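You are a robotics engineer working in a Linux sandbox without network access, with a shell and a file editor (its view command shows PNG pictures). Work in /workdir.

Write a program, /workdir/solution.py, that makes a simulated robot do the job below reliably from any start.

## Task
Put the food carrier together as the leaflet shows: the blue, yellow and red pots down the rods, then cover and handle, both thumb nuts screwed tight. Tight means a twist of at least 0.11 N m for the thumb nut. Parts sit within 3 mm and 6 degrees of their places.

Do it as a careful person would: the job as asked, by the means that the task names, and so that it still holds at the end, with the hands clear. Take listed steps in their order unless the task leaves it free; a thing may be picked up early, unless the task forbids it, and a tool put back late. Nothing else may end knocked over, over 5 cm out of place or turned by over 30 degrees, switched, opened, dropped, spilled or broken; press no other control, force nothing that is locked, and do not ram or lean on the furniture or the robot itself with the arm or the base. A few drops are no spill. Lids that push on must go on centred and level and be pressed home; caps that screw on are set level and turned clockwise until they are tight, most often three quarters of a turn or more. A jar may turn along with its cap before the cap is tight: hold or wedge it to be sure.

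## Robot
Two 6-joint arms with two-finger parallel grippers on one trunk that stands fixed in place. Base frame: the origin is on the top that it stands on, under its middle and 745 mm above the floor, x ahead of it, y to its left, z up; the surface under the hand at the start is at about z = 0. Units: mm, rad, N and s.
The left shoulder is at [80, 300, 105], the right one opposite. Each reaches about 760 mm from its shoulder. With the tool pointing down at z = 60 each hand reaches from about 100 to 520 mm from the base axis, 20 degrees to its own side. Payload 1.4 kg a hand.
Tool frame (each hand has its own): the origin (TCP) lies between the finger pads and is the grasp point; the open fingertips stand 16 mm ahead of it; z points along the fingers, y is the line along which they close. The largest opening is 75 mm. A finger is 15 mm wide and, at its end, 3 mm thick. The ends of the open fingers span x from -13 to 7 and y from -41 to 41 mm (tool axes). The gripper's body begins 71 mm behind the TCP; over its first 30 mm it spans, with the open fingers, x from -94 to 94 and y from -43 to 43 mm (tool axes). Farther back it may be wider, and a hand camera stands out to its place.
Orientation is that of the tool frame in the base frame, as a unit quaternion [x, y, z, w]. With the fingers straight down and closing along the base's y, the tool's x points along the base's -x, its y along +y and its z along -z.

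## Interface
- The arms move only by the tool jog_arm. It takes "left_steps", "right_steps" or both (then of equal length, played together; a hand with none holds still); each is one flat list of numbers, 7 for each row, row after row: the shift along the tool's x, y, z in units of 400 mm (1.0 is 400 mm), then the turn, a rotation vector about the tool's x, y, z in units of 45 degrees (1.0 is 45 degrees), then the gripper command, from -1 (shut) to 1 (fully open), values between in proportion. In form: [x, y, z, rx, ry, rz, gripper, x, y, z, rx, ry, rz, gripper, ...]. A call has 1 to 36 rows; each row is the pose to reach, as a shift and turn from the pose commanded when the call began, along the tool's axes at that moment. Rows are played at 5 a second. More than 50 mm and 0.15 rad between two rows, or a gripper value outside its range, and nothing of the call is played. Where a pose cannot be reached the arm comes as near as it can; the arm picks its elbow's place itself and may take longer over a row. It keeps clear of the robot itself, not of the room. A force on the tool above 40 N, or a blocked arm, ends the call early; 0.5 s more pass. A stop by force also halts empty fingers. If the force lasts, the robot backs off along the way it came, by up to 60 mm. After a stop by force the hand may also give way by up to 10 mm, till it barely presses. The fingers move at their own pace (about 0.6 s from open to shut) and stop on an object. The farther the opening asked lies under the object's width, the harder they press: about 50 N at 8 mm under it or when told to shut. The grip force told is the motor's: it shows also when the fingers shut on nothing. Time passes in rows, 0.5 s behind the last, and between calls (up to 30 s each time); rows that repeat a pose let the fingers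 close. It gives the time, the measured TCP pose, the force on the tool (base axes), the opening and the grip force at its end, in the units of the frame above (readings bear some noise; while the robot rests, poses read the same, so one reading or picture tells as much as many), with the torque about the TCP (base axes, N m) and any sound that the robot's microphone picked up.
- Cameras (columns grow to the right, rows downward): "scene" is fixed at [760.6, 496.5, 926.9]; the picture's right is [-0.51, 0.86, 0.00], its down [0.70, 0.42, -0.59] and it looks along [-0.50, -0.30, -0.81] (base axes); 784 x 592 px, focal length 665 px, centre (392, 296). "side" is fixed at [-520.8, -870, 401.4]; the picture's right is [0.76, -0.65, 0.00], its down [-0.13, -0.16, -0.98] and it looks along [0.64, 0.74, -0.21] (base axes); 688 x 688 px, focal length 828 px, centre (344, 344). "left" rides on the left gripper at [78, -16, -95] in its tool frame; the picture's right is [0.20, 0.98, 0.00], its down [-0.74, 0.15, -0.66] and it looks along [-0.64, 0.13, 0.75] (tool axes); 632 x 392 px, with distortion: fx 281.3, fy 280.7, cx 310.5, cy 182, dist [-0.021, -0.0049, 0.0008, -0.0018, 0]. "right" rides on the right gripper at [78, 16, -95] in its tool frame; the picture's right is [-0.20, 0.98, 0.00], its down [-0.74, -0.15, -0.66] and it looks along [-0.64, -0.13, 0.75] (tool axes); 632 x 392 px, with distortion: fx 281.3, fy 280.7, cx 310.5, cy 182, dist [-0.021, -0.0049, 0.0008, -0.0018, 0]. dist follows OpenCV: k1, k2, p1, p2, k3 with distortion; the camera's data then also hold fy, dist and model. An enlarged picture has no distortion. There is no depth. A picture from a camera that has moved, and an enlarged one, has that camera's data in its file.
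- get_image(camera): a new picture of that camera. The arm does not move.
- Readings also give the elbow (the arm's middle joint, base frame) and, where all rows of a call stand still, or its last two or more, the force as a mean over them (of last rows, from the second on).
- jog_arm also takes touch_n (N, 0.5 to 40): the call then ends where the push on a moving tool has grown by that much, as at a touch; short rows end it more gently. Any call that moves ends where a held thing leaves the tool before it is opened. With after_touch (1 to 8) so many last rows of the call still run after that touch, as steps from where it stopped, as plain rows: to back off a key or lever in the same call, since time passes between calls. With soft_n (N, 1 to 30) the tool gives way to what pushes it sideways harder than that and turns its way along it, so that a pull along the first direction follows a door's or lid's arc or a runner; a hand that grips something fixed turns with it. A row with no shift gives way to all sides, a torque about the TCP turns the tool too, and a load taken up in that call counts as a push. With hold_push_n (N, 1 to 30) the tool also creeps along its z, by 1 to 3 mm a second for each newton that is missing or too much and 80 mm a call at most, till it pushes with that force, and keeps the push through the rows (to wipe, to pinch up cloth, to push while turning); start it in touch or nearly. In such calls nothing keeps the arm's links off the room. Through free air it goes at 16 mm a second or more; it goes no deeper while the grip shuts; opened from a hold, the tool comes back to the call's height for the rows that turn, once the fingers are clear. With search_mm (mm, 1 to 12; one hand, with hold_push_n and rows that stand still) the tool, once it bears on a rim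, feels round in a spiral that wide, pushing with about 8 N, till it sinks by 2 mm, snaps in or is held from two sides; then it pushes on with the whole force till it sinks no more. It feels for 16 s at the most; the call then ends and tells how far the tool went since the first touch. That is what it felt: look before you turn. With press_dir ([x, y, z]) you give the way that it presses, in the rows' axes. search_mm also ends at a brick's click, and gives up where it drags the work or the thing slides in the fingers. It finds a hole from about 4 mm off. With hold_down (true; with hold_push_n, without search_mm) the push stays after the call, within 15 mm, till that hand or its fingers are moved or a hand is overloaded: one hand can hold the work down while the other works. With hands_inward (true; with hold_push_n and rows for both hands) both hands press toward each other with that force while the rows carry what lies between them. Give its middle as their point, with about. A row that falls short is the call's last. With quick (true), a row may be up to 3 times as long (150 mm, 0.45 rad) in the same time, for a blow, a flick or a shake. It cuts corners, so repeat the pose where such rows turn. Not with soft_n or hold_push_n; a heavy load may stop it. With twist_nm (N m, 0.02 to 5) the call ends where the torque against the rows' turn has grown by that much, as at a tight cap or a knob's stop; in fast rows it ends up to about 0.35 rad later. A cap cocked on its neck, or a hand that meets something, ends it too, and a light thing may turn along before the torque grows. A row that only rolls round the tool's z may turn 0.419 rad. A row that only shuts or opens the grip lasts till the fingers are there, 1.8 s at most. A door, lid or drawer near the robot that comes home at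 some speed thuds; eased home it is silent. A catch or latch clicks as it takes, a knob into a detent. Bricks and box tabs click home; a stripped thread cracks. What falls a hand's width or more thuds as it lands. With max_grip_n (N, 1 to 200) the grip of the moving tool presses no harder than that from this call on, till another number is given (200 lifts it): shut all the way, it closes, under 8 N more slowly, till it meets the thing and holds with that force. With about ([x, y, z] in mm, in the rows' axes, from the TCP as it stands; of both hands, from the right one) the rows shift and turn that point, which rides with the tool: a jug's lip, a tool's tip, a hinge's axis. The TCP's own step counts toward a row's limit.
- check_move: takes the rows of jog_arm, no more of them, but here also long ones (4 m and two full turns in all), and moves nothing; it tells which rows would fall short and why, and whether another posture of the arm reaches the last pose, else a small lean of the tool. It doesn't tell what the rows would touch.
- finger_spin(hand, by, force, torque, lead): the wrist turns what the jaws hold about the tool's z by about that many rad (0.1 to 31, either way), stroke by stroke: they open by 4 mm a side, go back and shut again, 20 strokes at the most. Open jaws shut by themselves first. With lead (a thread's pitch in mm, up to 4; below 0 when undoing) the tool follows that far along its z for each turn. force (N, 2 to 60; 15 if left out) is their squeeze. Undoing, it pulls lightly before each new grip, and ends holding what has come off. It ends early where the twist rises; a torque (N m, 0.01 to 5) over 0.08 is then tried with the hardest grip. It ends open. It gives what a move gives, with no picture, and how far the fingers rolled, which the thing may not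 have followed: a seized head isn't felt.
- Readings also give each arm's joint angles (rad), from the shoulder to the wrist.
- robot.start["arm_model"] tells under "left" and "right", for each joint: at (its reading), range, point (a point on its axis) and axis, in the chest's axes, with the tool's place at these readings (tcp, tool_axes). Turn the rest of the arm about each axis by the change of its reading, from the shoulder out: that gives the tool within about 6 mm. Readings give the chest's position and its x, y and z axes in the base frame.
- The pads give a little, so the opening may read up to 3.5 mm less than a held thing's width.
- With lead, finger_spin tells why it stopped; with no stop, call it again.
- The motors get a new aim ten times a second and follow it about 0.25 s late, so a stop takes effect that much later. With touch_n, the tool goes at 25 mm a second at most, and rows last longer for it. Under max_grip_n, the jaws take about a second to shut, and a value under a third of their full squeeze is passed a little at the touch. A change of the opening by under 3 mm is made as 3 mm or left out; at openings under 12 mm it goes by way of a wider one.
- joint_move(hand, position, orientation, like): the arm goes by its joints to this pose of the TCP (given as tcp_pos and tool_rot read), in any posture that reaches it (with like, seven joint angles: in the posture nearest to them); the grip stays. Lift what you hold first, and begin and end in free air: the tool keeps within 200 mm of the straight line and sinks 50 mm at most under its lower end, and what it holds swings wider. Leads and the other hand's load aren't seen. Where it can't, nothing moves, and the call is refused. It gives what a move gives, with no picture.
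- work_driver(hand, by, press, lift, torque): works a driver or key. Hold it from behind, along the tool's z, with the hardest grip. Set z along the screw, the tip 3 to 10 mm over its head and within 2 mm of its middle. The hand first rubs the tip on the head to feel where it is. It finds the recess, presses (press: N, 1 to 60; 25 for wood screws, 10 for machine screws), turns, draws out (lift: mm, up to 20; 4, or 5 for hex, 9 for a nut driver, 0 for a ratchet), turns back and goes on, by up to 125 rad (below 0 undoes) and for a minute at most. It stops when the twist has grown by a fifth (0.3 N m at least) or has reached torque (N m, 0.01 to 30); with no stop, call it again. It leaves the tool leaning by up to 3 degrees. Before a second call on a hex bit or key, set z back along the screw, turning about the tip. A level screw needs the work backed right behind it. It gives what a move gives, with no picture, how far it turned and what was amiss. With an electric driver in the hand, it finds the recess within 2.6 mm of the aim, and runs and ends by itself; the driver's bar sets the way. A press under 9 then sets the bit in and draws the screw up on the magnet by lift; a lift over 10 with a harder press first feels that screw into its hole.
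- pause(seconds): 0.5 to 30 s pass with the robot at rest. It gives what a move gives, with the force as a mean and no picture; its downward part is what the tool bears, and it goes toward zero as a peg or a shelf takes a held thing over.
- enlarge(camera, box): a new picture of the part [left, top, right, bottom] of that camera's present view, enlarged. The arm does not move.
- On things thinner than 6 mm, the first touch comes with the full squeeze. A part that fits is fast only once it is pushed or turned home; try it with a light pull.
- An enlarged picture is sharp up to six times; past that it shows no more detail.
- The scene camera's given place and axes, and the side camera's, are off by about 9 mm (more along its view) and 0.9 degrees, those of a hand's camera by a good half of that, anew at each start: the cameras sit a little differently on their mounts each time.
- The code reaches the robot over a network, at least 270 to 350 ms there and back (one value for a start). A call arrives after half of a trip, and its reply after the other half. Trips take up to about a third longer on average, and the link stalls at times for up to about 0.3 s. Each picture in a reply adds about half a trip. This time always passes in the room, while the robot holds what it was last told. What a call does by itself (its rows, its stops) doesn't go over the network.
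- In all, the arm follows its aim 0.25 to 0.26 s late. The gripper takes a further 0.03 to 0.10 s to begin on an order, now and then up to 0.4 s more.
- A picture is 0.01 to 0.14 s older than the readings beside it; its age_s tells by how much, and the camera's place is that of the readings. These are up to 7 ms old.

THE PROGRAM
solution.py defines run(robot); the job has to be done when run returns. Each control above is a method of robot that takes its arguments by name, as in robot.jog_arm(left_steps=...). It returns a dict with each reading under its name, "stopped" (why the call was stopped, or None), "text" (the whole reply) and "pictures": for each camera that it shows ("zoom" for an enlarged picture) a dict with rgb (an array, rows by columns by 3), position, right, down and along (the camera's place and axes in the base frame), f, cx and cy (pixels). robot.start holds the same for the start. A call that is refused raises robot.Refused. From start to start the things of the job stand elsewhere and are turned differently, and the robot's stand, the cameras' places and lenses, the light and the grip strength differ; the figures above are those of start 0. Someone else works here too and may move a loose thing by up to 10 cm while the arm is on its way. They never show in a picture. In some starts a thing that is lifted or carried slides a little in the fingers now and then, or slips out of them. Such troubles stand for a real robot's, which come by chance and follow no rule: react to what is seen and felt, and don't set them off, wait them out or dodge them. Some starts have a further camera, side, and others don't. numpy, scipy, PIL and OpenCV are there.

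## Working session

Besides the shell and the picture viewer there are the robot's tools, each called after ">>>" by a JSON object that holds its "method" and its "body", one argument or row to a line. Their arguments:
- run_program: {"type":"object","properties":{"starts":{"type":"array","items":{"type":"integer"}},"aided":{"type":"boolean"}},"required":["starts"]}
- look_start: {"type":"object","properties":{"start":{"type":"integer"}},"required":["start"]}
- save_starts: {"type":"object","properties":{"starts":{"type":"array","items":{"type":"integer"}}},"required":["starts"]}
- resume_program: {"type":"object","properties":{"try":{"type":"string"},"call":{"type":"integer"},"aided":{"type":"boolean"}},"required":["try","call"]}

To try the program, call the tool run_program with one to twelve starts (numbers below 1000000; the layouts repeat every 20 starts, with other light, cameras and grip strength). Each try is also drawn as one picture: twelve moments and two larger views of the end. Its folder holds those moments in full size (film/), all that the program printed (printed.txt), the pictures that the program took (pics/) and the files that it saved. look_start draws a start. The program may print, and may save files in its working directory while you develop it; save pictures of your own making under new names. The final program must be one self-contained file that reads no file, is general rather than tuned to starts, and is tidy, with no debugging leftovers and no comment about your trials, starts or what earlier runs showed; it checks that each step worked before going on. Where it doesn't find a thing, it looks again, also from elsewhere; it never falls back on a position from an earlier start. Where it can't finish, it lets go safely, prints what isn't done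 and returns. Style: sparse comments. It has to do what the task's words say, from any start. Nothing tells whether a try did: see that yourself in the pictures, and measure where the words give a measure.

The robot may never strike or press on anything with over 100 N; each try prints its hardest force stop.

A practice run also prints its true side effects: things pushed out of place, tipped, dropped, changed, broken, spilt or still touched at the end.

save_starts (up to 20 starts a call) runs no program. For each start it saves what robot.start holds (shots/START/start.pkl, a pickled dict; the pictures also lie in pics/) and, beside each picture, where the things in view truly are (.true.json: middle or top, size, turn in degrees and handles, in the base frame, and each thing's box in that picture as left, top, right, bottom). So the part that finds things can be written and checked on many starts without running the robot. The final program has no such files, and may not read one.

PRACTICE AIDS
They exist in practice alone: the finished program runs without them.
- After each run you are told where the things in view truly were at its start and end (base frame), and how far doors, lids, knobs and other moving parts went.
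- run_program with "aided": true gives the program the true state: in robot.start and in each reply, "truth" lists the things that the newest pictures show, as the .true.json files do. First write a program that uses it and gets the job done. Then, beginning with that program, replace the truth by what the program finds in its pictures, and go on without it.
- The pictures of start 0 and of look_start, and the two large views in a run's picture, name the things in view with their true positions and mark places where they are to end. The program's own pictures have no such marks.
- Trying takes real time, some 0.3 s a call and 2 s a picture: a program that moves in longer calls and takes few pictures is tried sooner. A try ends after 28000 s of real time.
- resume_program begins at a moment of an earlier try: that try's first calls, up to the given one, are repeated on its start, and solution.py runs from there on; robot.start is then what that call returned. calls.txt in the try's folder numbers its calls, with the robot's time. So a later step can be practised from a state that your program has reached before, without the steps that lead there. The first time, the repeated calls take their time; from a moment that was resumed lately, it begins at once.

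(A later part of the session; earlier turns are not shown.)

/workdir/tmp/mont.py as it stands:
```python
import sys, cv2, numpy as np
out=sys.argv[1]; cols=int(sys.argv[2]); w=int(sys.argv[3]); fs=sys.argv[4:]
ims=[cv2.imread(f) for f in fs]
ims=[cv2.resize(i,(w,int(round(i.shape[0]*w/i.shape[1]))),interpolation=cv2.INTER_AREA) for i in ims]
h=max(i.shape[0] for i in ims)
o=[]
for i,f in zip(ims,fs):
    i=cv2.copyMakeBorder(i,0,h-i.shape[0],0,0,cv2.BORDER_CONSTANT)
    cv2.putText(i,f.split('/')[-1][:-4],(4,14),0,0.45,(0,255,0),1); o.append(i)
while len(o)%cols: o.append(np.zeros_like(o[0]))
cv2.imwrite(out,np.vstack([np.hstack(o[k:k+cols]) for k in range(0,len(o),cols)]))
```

>>> {"method": "run_program", "body": {
  "starts": [343,344,352,359]
}}

```text
start 343: the program ran to its end; ended at 757 s after 455 calls; force stops 0; side effects: none; picture: runs/045_start343/film.png
truly, at the start (base frame, mm): carrier frame middle [400.0, 175.0, 76.0], turned 80.0 degrees; blue enamel pot middle [320.0, -133.0, 27.0], turned 0.0 degrees; yellow enamel pot middle [320.0, 537.0, 27.0], turned 0.0 degrees; red enamel pot middle [320.0, 387.0, 27.0], turned 0.0 degrees; enamel cover middle [320.0, -283.0, 20.0], turned 0.0 degrees; carrying handle middle [455.0, 462.0, 32.0], turned -90.0 degrees; thumb nut middle [452.0, -148.0, 13.0], turned -90.0 degrees; thumb nut middle [452.0, -228.0, 13.0], turned -90.0 degrees; cover tray middle [355.0, -208.0, 6.0], turned -90.0 degrees; pot tray middle [355.0, 462.0, 6.0], turned -90.0 degrees; food carrier leaflet middle [605.0, 127.0, 133.0], turned -90.0 degrees
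truly, at the end (base frame, mm): carrier frame middle [401.0, 172.0, 76.0], turned 82.0 degrees; blue enamel pot middle [400.0, 172.0, 28.0], turned 81.0 degrees; yellow enamel pot middle [401.0, 173.0, 68.0], turned -98.0 degrees; red enamel pot middle [400.0, 173.0, 108.0], turned -98.0 degrees; enamel cover middle [400.0, 172.0, 138.0], turned 82.0 degrees; carrying handle middle [486.0, 221.0, 27.0], turned 107.0 degrees; thumb nut middle [258.0, -4.0, 12.0], turned -179.0 degrees; thumb nut middle [452.0, -228.0, 13.0], turned -90.0 degrees; pot tray middle [355.0, 462.0, 6.0], turned -90.0 degrees; cover tray middle [355.0, -208.0, 6.0], turned -90.0 degrees; balcony door left sash middle [289.0, 741.0, 362.0], slid to 0.0 (shut 0.0, open 600.0); food carrier leaflet middle [608.0, 127.0, 133.0], turned -90.0 degrees
truly, parts that move: balcony door left sash slides from 0 (shut) to 600 (open) mm: 0 at the start, 0 to 0 on the way, 0 at the end
first thumb nut: it has not come to rest in its place
first thumb nut: no free path for the right arm
first thumb nut: no free path for the right arm
first thumb nut: no free path for the right arm
first thumb nut: no free path for the right arm
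first thumb nut: no free path for the right arm
first thumb nut: no free path for the right arm
first thumb nut: no free path for the right arm
first thumb nut: no free path for the right arm
Not done: the first thumb nut is not in its place. Not on the rods: first thumb nut, second thumb nut. The nuts may not be tight.

start 344: the program ran to its end; ended at 2008 s after 1046 calls; force stops 0; side effects: none; picture: runs/045_start344/film.png
truly, at the start (base frame, mm): carrier frame middle [394.0, 165.0, 76.0], turned -116.0 degrees; blue enamel pot middle [318.0, -89.0, 27.0], turned -1.0 degrees; yellow enamel pot middle [320.0, 587.0, 27.0], turned 0.0 degrees; red enamel pot middle [320.0, 437.0, 27.0], turned 0.0 degrees; enamel cover middle [317.0, -239.0, 20.0], turned -1.0 degrees; carrying handle middle [455.0, 512.0, 32.0], turned -90.0 degrees; thumb nut middle [450.0, -105.0, 13.0], turned -91.0 degrees; thumb nut middle [449.0, -185.0, 13.0], turned -91.0 degrees; cover tray middle [353.0, -164.0, 6.0], turned -91.0 degrees; pot tray middle [355.0, 512.0, 6.0], turned -90.0 degrees; grooved pillar middle [296.0, -263.0, -110.0], turned -90.0 degrees; grooved pillar middle [232.0, -263.0, -110.0], turned -90.0 degrees; folded teal t-shirt middle [506.0, -148.0, -127.0], turned -89.0 degrees; folded teal t-shirt middle [505.0, -156.0, -148.0], turned -91.0 degrees; grooved pillar middle [168.0, -263.0, -110.0], turned -90.0 degrees; linen tray middle [505.0, -153.0, -157.0], turned -90.0 degrees
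truly, at the end (base frame, mm): carrier frame middle [384.0, 167.0, 76.0], turned -142.0 degrees; blue enamel pot middle [385.0, 166.0, 27.0], turned 38.0 degrees; yellow enamel pot middle [384.0, 166.0, 67.0], turned -142.0 degrees; red enamel pot middle [385.0, 167.0, 107.0], turned 38.0 degrees; enamel cover middle [384.0, 166.0, 137.0], turned 39.0 degrees; carrying handle middle [384.0, 166.0, 164.0], turned -143.0 degrees; thumb nut middle [441.0, 211.0, 149.0], turned -122.0 degrees; thumb nut middle [327.0, 122.0, 149.0], turned -143.0 degrees; pot tray middle [355.0, 512.0, 6.0], turned -90.0 degrees; cover tray middle [353.0, -164.0, 6.0], turned -91.0 degrees; grooved pillar middle [296.0, -263.0, -110.0], turned -90.0 degrees; grooved pillar middle [232.0, -263.0, -110.0], turned -90.0 degrees; grooved pillar middle [168.0, -263.0, -110.0], turned -90.0 degrees; food carrier leaflet middle [607.0, 172.0, 133.0], turned -89.0 degrees; grooved pillar middle [104.0, -263.0, -110.0], turned -90.0 degrees; balcony door left sash middle [289.0, 791.0, 362.0], slid to 0.0 (shut 0.0, open 600.0)
truly, parts that move: balcony door left sash slides from 0 (shut) to 600 (open) mm: 0 at the start, 0 to 0 on the way, 0 at the end
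The food carrier is put together; the thumb nuts are tight at 0.25 and 0.17 N m.

start 352: the program ran to its end; ended at 2037 s after 1042 calls; force stops 0; side effects: none; picture: runs/045_start352/film.png
truly, at the start (base frame, mm): carrier frame middle [377.0, 164.0, 76.0], turned -96.0 degrees; blue enamel pot middle [320.0, -133.0, 27.0], turned 0.0 degrees; yellow enamel pot middle [320.0, 537.0, 27.0], turned 0.0 degrees; red enamel pot middle [320.0, 387.0, 27.0], turned 0.0 degrees; enamel cover middle [320.0, -283.0, 20.0], turned 0.0 degrees; carrying handle middle [455.0, 462.0, 32.0], turned -90.0 degrees; thumb nut middle [452.0, -148.0, 13.0], turned -90.0 degrees; thumb nut middle [452.0, -228.0, 13.0], turned -90.0 degrees; cover tray middle [355.0, -208.0, 6.0], turned -90.0 degrees; pot tray middle [355.0, 462.0, 6.0], turned -90.0 degrees; food carrier leaflet middle [607.0, 132.0, 133.0], turned -90.0 degrees; pane tray middle [200.0, -203.0, -149.0], turned -90.0 degrees
truly, at the end (base frame, mm): carrier frame middle [359.0, 172.0, 76.0], turned -143.0 degrees; blue enamel pot middle [359.0, 173.0, 27.0], turned 37.0 degrees; yellow enamel pot middle [360.0, 171.0, 67.0], turned -143.0 degrees; red enamel pot middle [360.0, 171.0, 107.0], turned -143.0 degrees; enamel cover middle [359.0, 173.0, 137.0], turned 36.0 degrees; carrying handle middle [359.0, 173.0, 164.0], turned -143.0 degrees; thumb nut middle [301.0, 129.0, 149.0], turned 143.0 degrees; thumb nut middle [417.0, 216.0, 149.0], turned -93.0 degrees; cover tray middle [355.0, -208.0, 6.0], turned -90.0 degrees; pot tray middle [355.0, 462.0, 6.0], turned -90.0 degrees; pane tray middle [200.0, -203.0, -149.0], turned -90.0 degrees; balcony door left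 sash middle [289.0, 741.0, 362.0], slid to 0.0 (shut 0.0, open 600.0); food carrier leaflet middle [607.0, 132.0, 133.0], turned -90.0 degrees
truly, parts that move: balcony door left sash slides from 0 (shut) to 600 (open) mm: 0 at the start, 0 to 0 on the way, 0 at the end
The food carrier is put together; the thumb nuts are tight at 0.15 and 0.25 N m.

start 359: the program ran to its end; ended at 2154 s after 1092 calls; force stops 0; side effects: none; picture: runs/045_start359/film.png
truly, at the start (base frame, mm): carrier frame middle [378.0, 155.0, 76.0], turned 74.0 degrees; blue enamel pot middle [320.0, -133.0, 27.0], turned 0.0 degrees; yellow enamel pot middle [320.0, 537.0, 27.0], turned 0.0 degrees; red enamel pot middle [320.0, 387.0, 27.0], turned 0.0 degrees; enamel cover middle [320.0, -283.0, 20.0], turned 0.0 degrees; carrying handle middle [455.0, 462.0, 32.0], turned -90.0 degrees; thumb nut middle [452.0, -148.0, 13.0], turned -90.0 degrees; thumb nut middle [452.0, -228.0, 13.0], turned -90.0 degrees; cover tray middle [355.0, -208.0, 6.0], turned -90.0 degrees; pot tray middle [355.0, 462.0, 6.0], turned -90.0 degrees; food carrier leaflet middle [609.0, 125.0, 133.0], turned -89.0 degrees; linen tray middle [505.0, -203.0, -157.0], turned -90.0 degrees; brown carton front bottom flap middle [86.0, 237.0, -161.0], turned to 0.0 degrees (shut 90.0, open 0.0)
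truly, at the end (base frame, mm): carrier frame middle [363.0, 145.0, 76.0], turned 26.0 degrees; blue enamel pot middle [363.0, 146.0, 27.0], turned 26.0 degrees; yellow enamel pot middle [363.0, 144.0, 67.0], turned -155.0 degrees; red enamel pot middle [363.0, 144.0, 107.0], turned -155.0 degrees; enamel cover middle [363.0, 145.0, 137.0], turned 25.0 degrees; carrying handle middle [362.0, 145.0, 164.0], turned -155.0 degrees; thumb nut middle [428.0, 176.0, 149.0], turned -131.0 degrees; thumb nut middle [298.0, 114.0, 149.0], turned -102.0 degrees; pot tray middle [355.0, 462.0, 6.0], turned -90.0 degrees; cover tray middle [355.0, -208.0, 6.0], turned -90.0 degrees; balcony door left sash middle [289.0, 741.0, 362.0], slid to 0.0 (shut 0.0, open 600.0); food carrier leaflet middle [609.0, 125.0, 133.0], turned -89.0 degrees
truly, parts that move: brown carton front bottom flap turns from 90 (shut) to 0 (open) degrees: 0 at the start, 0 to 0 on the way, 0 at the end; balcony door left sash slides from 0 (shut) to 600 (open) mm: 0 at the start, 0 to 0 on the way, 0 at the end
handle: the left arm was stopped in row 6 (left hand): the held thing left the tool; the commanded pose is now the measured one
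The food carrier is put together; the thumb nuts are tight at 0.20 and 0.16 N m.
```

```bash
cd /workdir; ls runs/045_start343; cat runs/045_start343/printed.txt; tail -130 runs/045_start343/calls.txt | cut -c1-200
```

```text
calls.txt
film
film.png
pics
printed.txt
solution.py
first thumb nut: it has not come to rest in its place
first thumb nut: no free path for the right arm
first thumb nut: no free path for the right arm
first thumb nut: no free path for the right arm
first thumb nut: no free path for the right arm
first thumb nut: no free path for the right arm
first thumb nut: no free path for the right arm
first thumb nut: no free path for the right arm
first thumb nut: no free path for the right arm
Not done: the first thumb nut is not in its place. Not on the rods: first thumb nut, second thumb nut. The nuts may not be tight.
326 526.1 s enlarge
327 530.2 s jog_arm
328 530.6 s enlarge
329 533.3 s jog_arm
330 533.7 s enlarge
331 536.2 s jog_arm
332 536.5 s enlarge
333 538.5 s jog_arm
334 540.0 s jog_arm
335 542.4 s jog_arm
336 542.8 s enlarge
337 543.4 s enlarge
338 550.0 s jog_arm
339 555.9 s jog_arm
340 556.3 s enlarge
341 556.9 s enlarge
342 557.5 s enlarge
343 558.2 s enlarge
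344 560.6 s jog_arm
345 561.1 s enlarge
346 561.8 s enlarge
347 562.6 s enlarge
348 565.2 s jog_arm
349 565.6 s enlarge
350 566.2 s enlarge
351 566.9 s enlarge
352 569.1 s jog_arm
353 569.4 s enlarge
354 570.0 s enlarge
355 570.7 s enlarge
356 572.7 s jog_arm
357 573.0 s enlarge
358 573.6 s enlarge
359 574.4 s enlarge
360 576.5 s jog_arm
361 576.9 s enlarge
362 577.5 s enlarge
363 578.2 s enlarge
364 580.2 s jog_arm
365 580.6 s enlarge
366 581.4 s enlarge
367 582.1 s enlarge
368 584.1 s jog_arm
369 584.5 s enlarge
370 585.1 s enlarge
371 585.7 s enlarge
372 587.7 s jog_arm
373 588.1 s enlarge
374 588.8 s enlarge
375 589.4 s enlarge
376 592.5 s jog_arm
377 592.8 s enlarge
378 593.5 s enlarge
379 594.1 s enlarge
380 596.7 s jog_arm
381 599.4 s jog_arm
382 599.7 s enlarge
383 601.0 s enlarge
384 602.2 s enlarge
385 604.8 s pause
386 606.1 s jog_arm
387 609.0 s jog_arm
388 614.5 s jog_arm
389 618.4 s jog_arm
390 618.8 s enlarge
391 619.5 s enlarge
392 620.7 s enlarge
393 626.6 s jog_arm
394 627.0 s enlarge
395 628.6 s enlarge
396 630.7 s enlarge
397 637.0 s jog_arm
398 637.4 s enlarge
399 637.9 s enlarge
400 639.1 s enlarge
401 640.1 s enlarge
402 645.0 s jog_arm
403 645.5 s enlarge
404 648.0 s jog_arm
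405 648.4 s enlarge
406 650.9 s jog_arm
407 651.2 s enlarge
408 653.5 s jog_arm
409 655.2 s jog_arm
410 656.9 s jog_arm
411 658.3 s jog_arm
412 660.8 s jog_arm
413 661.2 s enlarge
414 666.2 s jog_arm
415 666.6 s enlarge
416 669.6 s jog_arm
417 672.9 s jog_arm
418 676.2 s jog_arm
419 680.5 s jog_arm
420 681.0 s enlarge
421 681.5 s enlarge
422 682.7 s enlarge
423 683.7 s enlarge
424 689.0 s jog_arm
425 689.3 s enlarge
426 692.3 s jog_arm
427 692.7 s enlarge
428 695.1 s jog_arm
429 695.6 s enlarge
430 697.4 s jog_arm
431 698.9 s jog_arm
432 701.4 s jog_arm
433 701.8 s enlarge
434 702.3 s enlarge
435 706.4 s pause
436 706.8 s enlarge
437 710.8 s pause
438 711.2 s enlarge
439 715.3 s pause
440 715.7 s enlarge
441 719.5 s pause
442 719.9 s enlarge
443 723.9 s pause
444 724.2 s enlarge
445 728.2 s pause
446 728.6 s enlarge
447 732.7 s pause
448 733.1 s enlarge
449 737.1 s pause
450 740.8 s jog_arm
451 741.1 s enlarge
452 744.2 s jog_arm
453 747.1 s jog_arm
454 750.4 s jog_arm
455 756.7 s jog_arm
```

View /workdir/runs/045_start343/film.png

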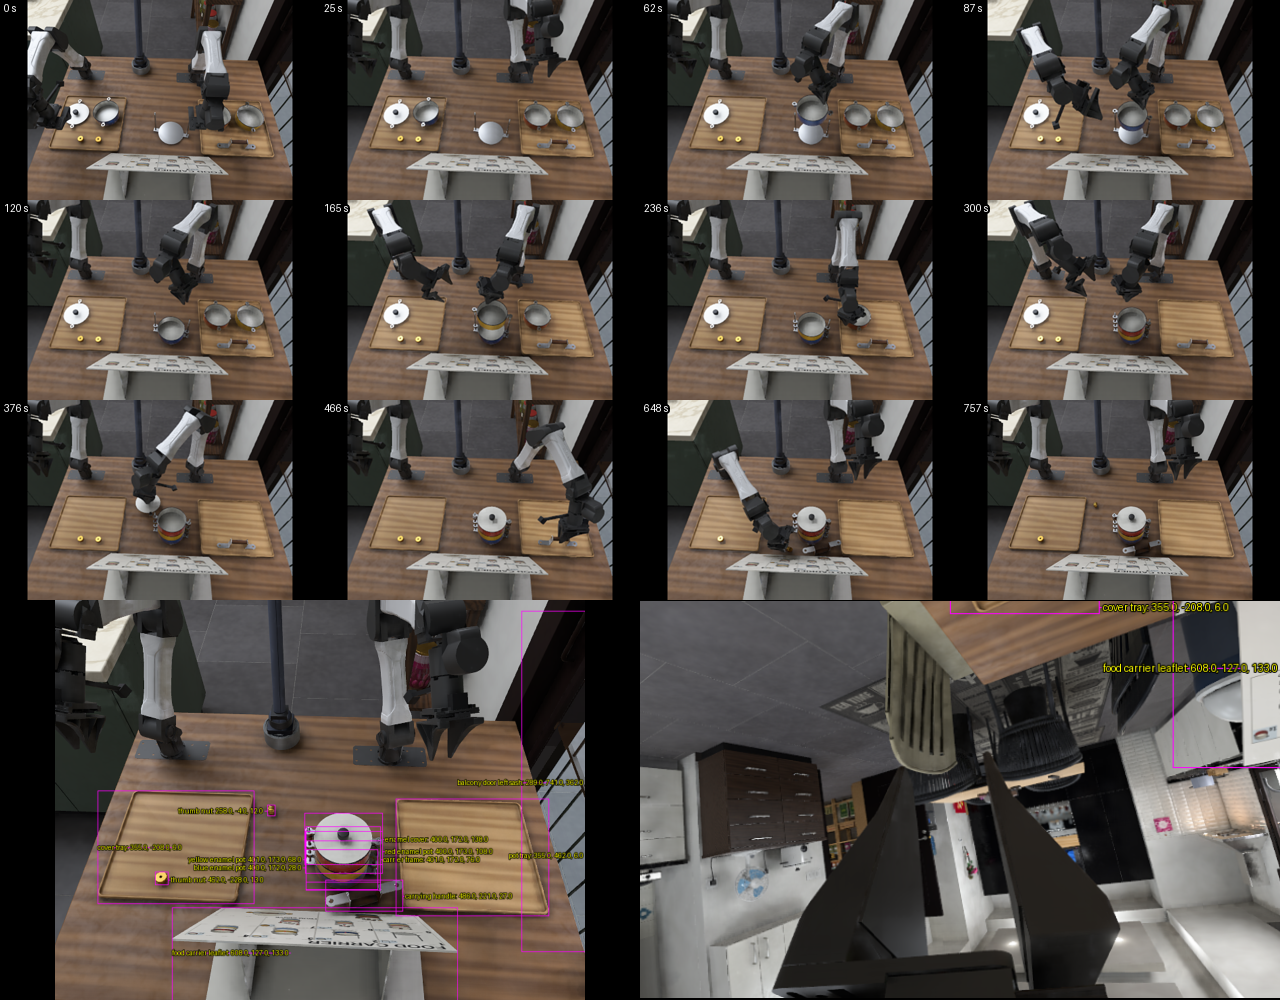

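```bash
cd /workdir && cmp solution.py runs/045_start343/solution.py && echo "solution.py = the one of run 045"
for s in 310 311 313 314 316 317; do echo "== 042 $s"; cut -c1-190 runs/042_start$s/printed.txt; done
for s in 344 352 359; do echo "== 045 $s"; cut -c1-190 runs/045_start$s/printed.txt; done
ls runs/045_start343/pics | awk -F_ '$1>=372 && $1<=402' | grep png | tr '\n' ' '
rm -f tmp/a.png; python3 tmp/mont.py tmp/a.png 5 320 $(ls runs/045_start343/pics/*.png | awk -F/ '{split($NF,a,"_"); if (a[1]+0>=377 && a[1]+0<=396 && $NF ~ /zoom/) print}')
rm -f tmp/b.png; python3 tmp/mont.py tmp/b.png 3 520 $(for s in 344 352 359; do ls runs/045_start$s/film/* | tail -1; done)
```

```text
solution.py = the one of run 045
== 042 310
The food carrier is put together; the thumb nuts are tight at 0.29 and 0.30 N m.
== 042 311
first thumb nut: the right arm was stopped in row 8 (right hand): the held thing left the tool; the commanded pose is now the measured one
second thumb nut: the right arm cannot reach
The food carrier is put together; the thumb nuts are tight at 0.31 and 0.30 N m.
== 042 313
cover: it is no longer where it was
first thumb nut: the right arm was stopped in row 8 (right hand): the held thing left the tool; the commanded pose is now the measured one
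The food carrier is put together; the thumb nuts are tight at 0.29 and 0.20 N m.
== 042 314
cover: the left arm was stopped in row 7 (left hand): the held thing left the tool; the commanded pose is now the measured one
cover: it is no longer where it was
The food carrier is put together; the thumb nuts are tight at 0.35 and 0.18 N m.
== 042 316
cover: it is no longer where it was
The food carrier is put together; the thumb nuts are tight at 0.31 and 0.20 N m.
== 042 317
The food carrier is put together; the thumb nuts are tight at 0.30 and 0.21 N m.
== 045 344
The food carrier is put together; the thumb nuts are tight at 0.25 and 0.17 N m.
== 045 352
The food carrier is put together; the thumb nuts are tight at 0.15 and 0.25 N m.
== 045 359
handle: the left arm was stopped in row 6 (left hand): the held thing left the tool; the commanded pose is now the measured one
The food carrier is put together; the thumb nuts are tight at 0.20 and 0.16 N m.
372_zoom.png 374_zoom.png 378_zoom.png 379_zoom.png 383_zoom.png 384_zoom.png 385_zoom.png 386_zoom.png 388_zoom.png 389_zoom.png 390_zoom.png 392_zoom.png 393_zoom.png 394_zoom.png 396_zoom.png 397_zoom.png 398_zoom.png 400_zoom.png 401_zoom.png 402_zoom.png 
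```

View /workdir/tmp/a.png

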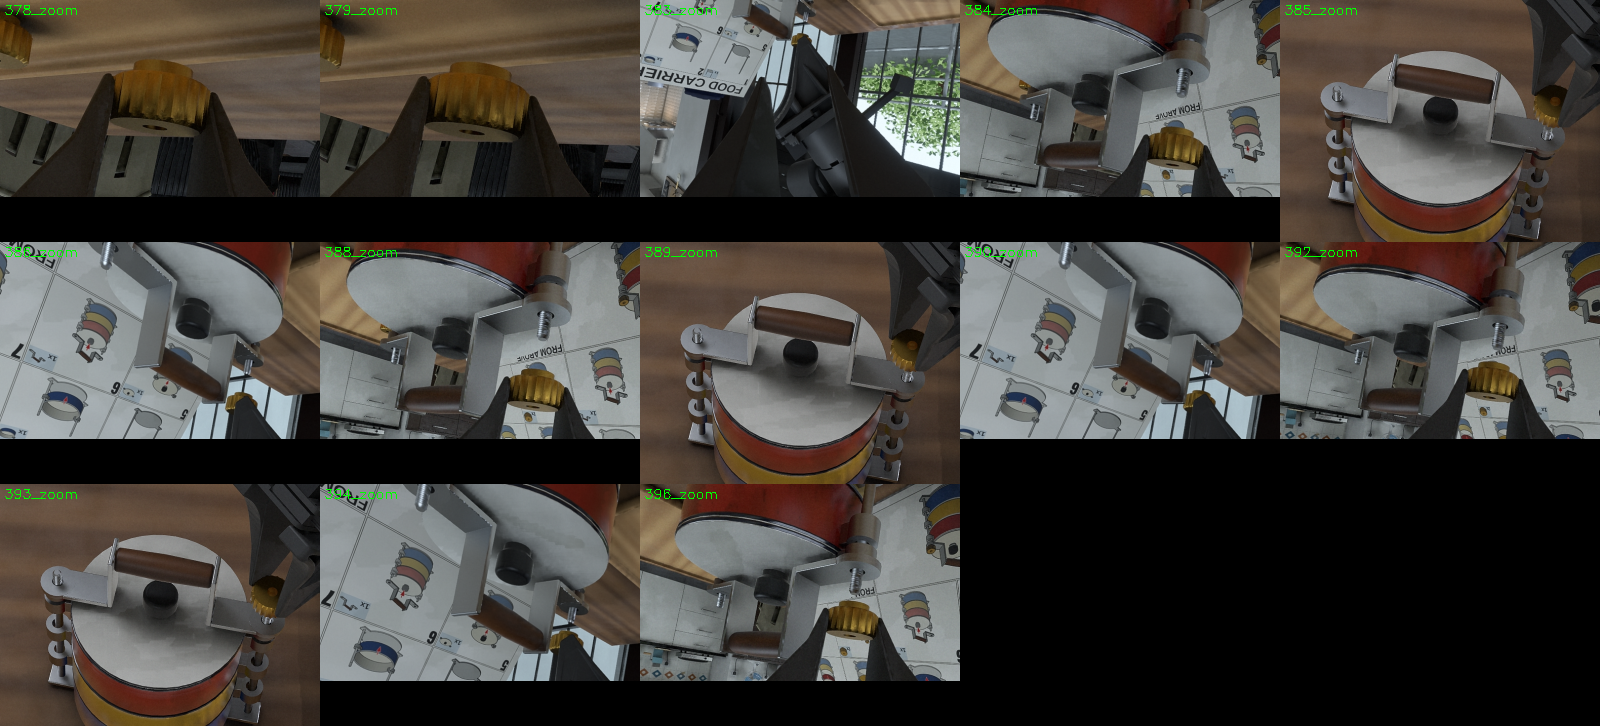

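View /workdir/tmp/b.png

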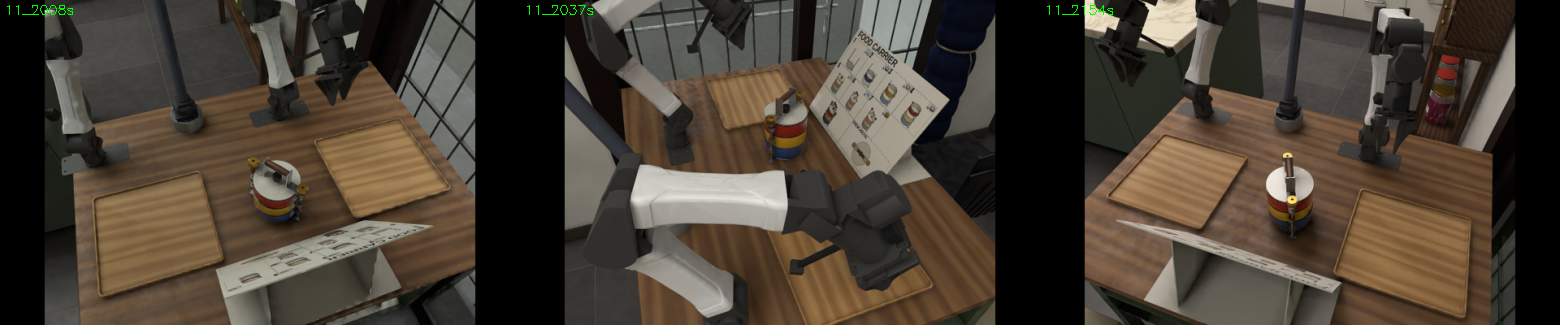

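```bash
cd /workdir && rm -f tmp/a.png; python3 tmp/mont.py tmp/a.png 6 270 $(ls runs/045_start343/pics/*.png | awk -F/ '{split($NF,a,"_"); if (a[1]+0>=416 && a[1]+0<=446 && $NF ~ /zoom/) print}')
```

```text
(no output)
```

View /workdir/tmp/a.png

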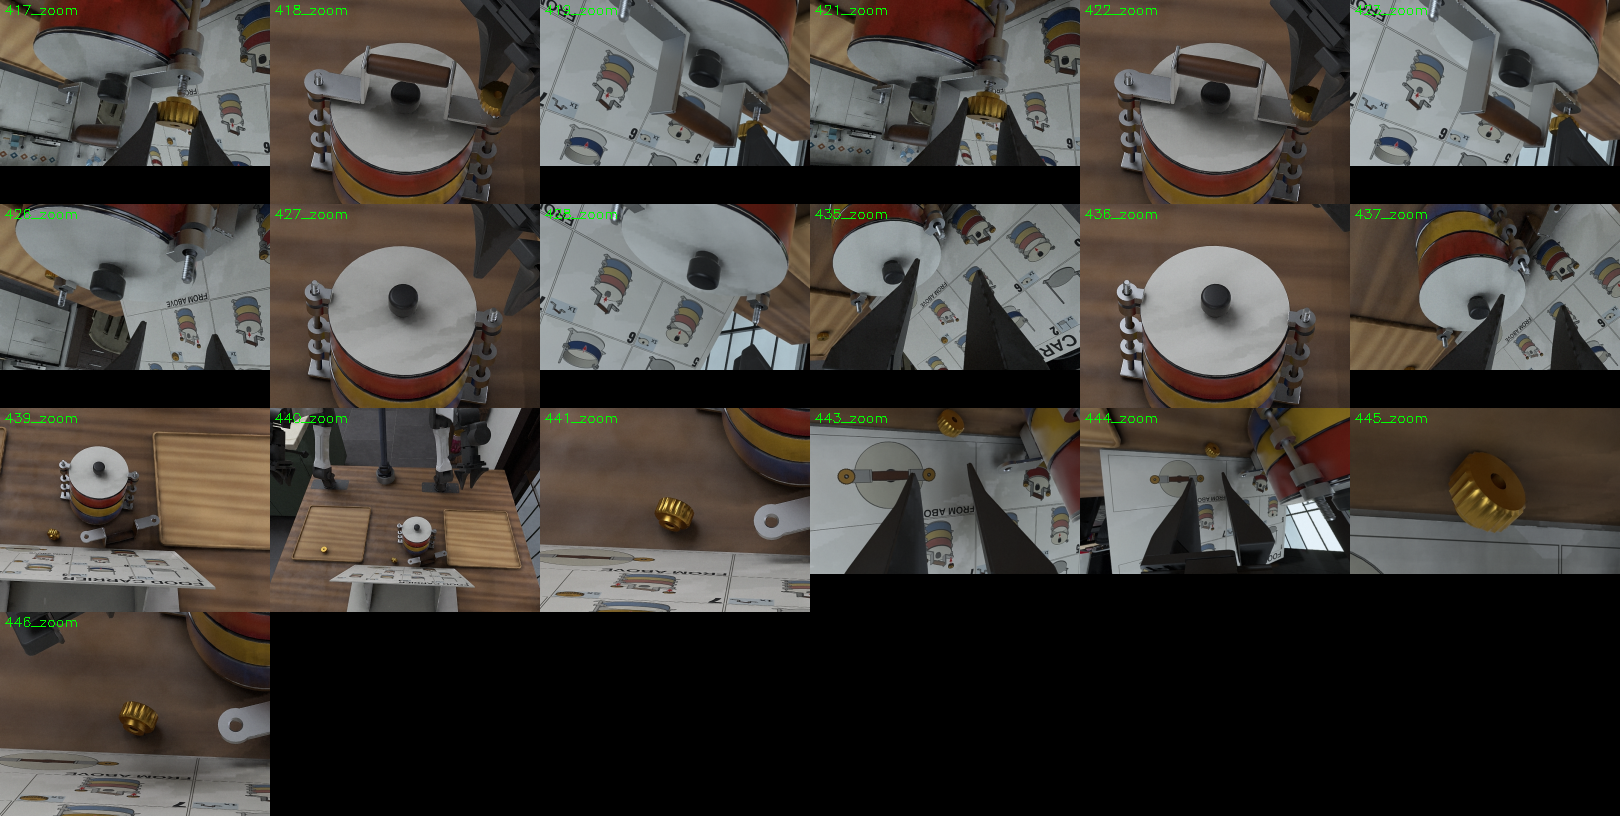

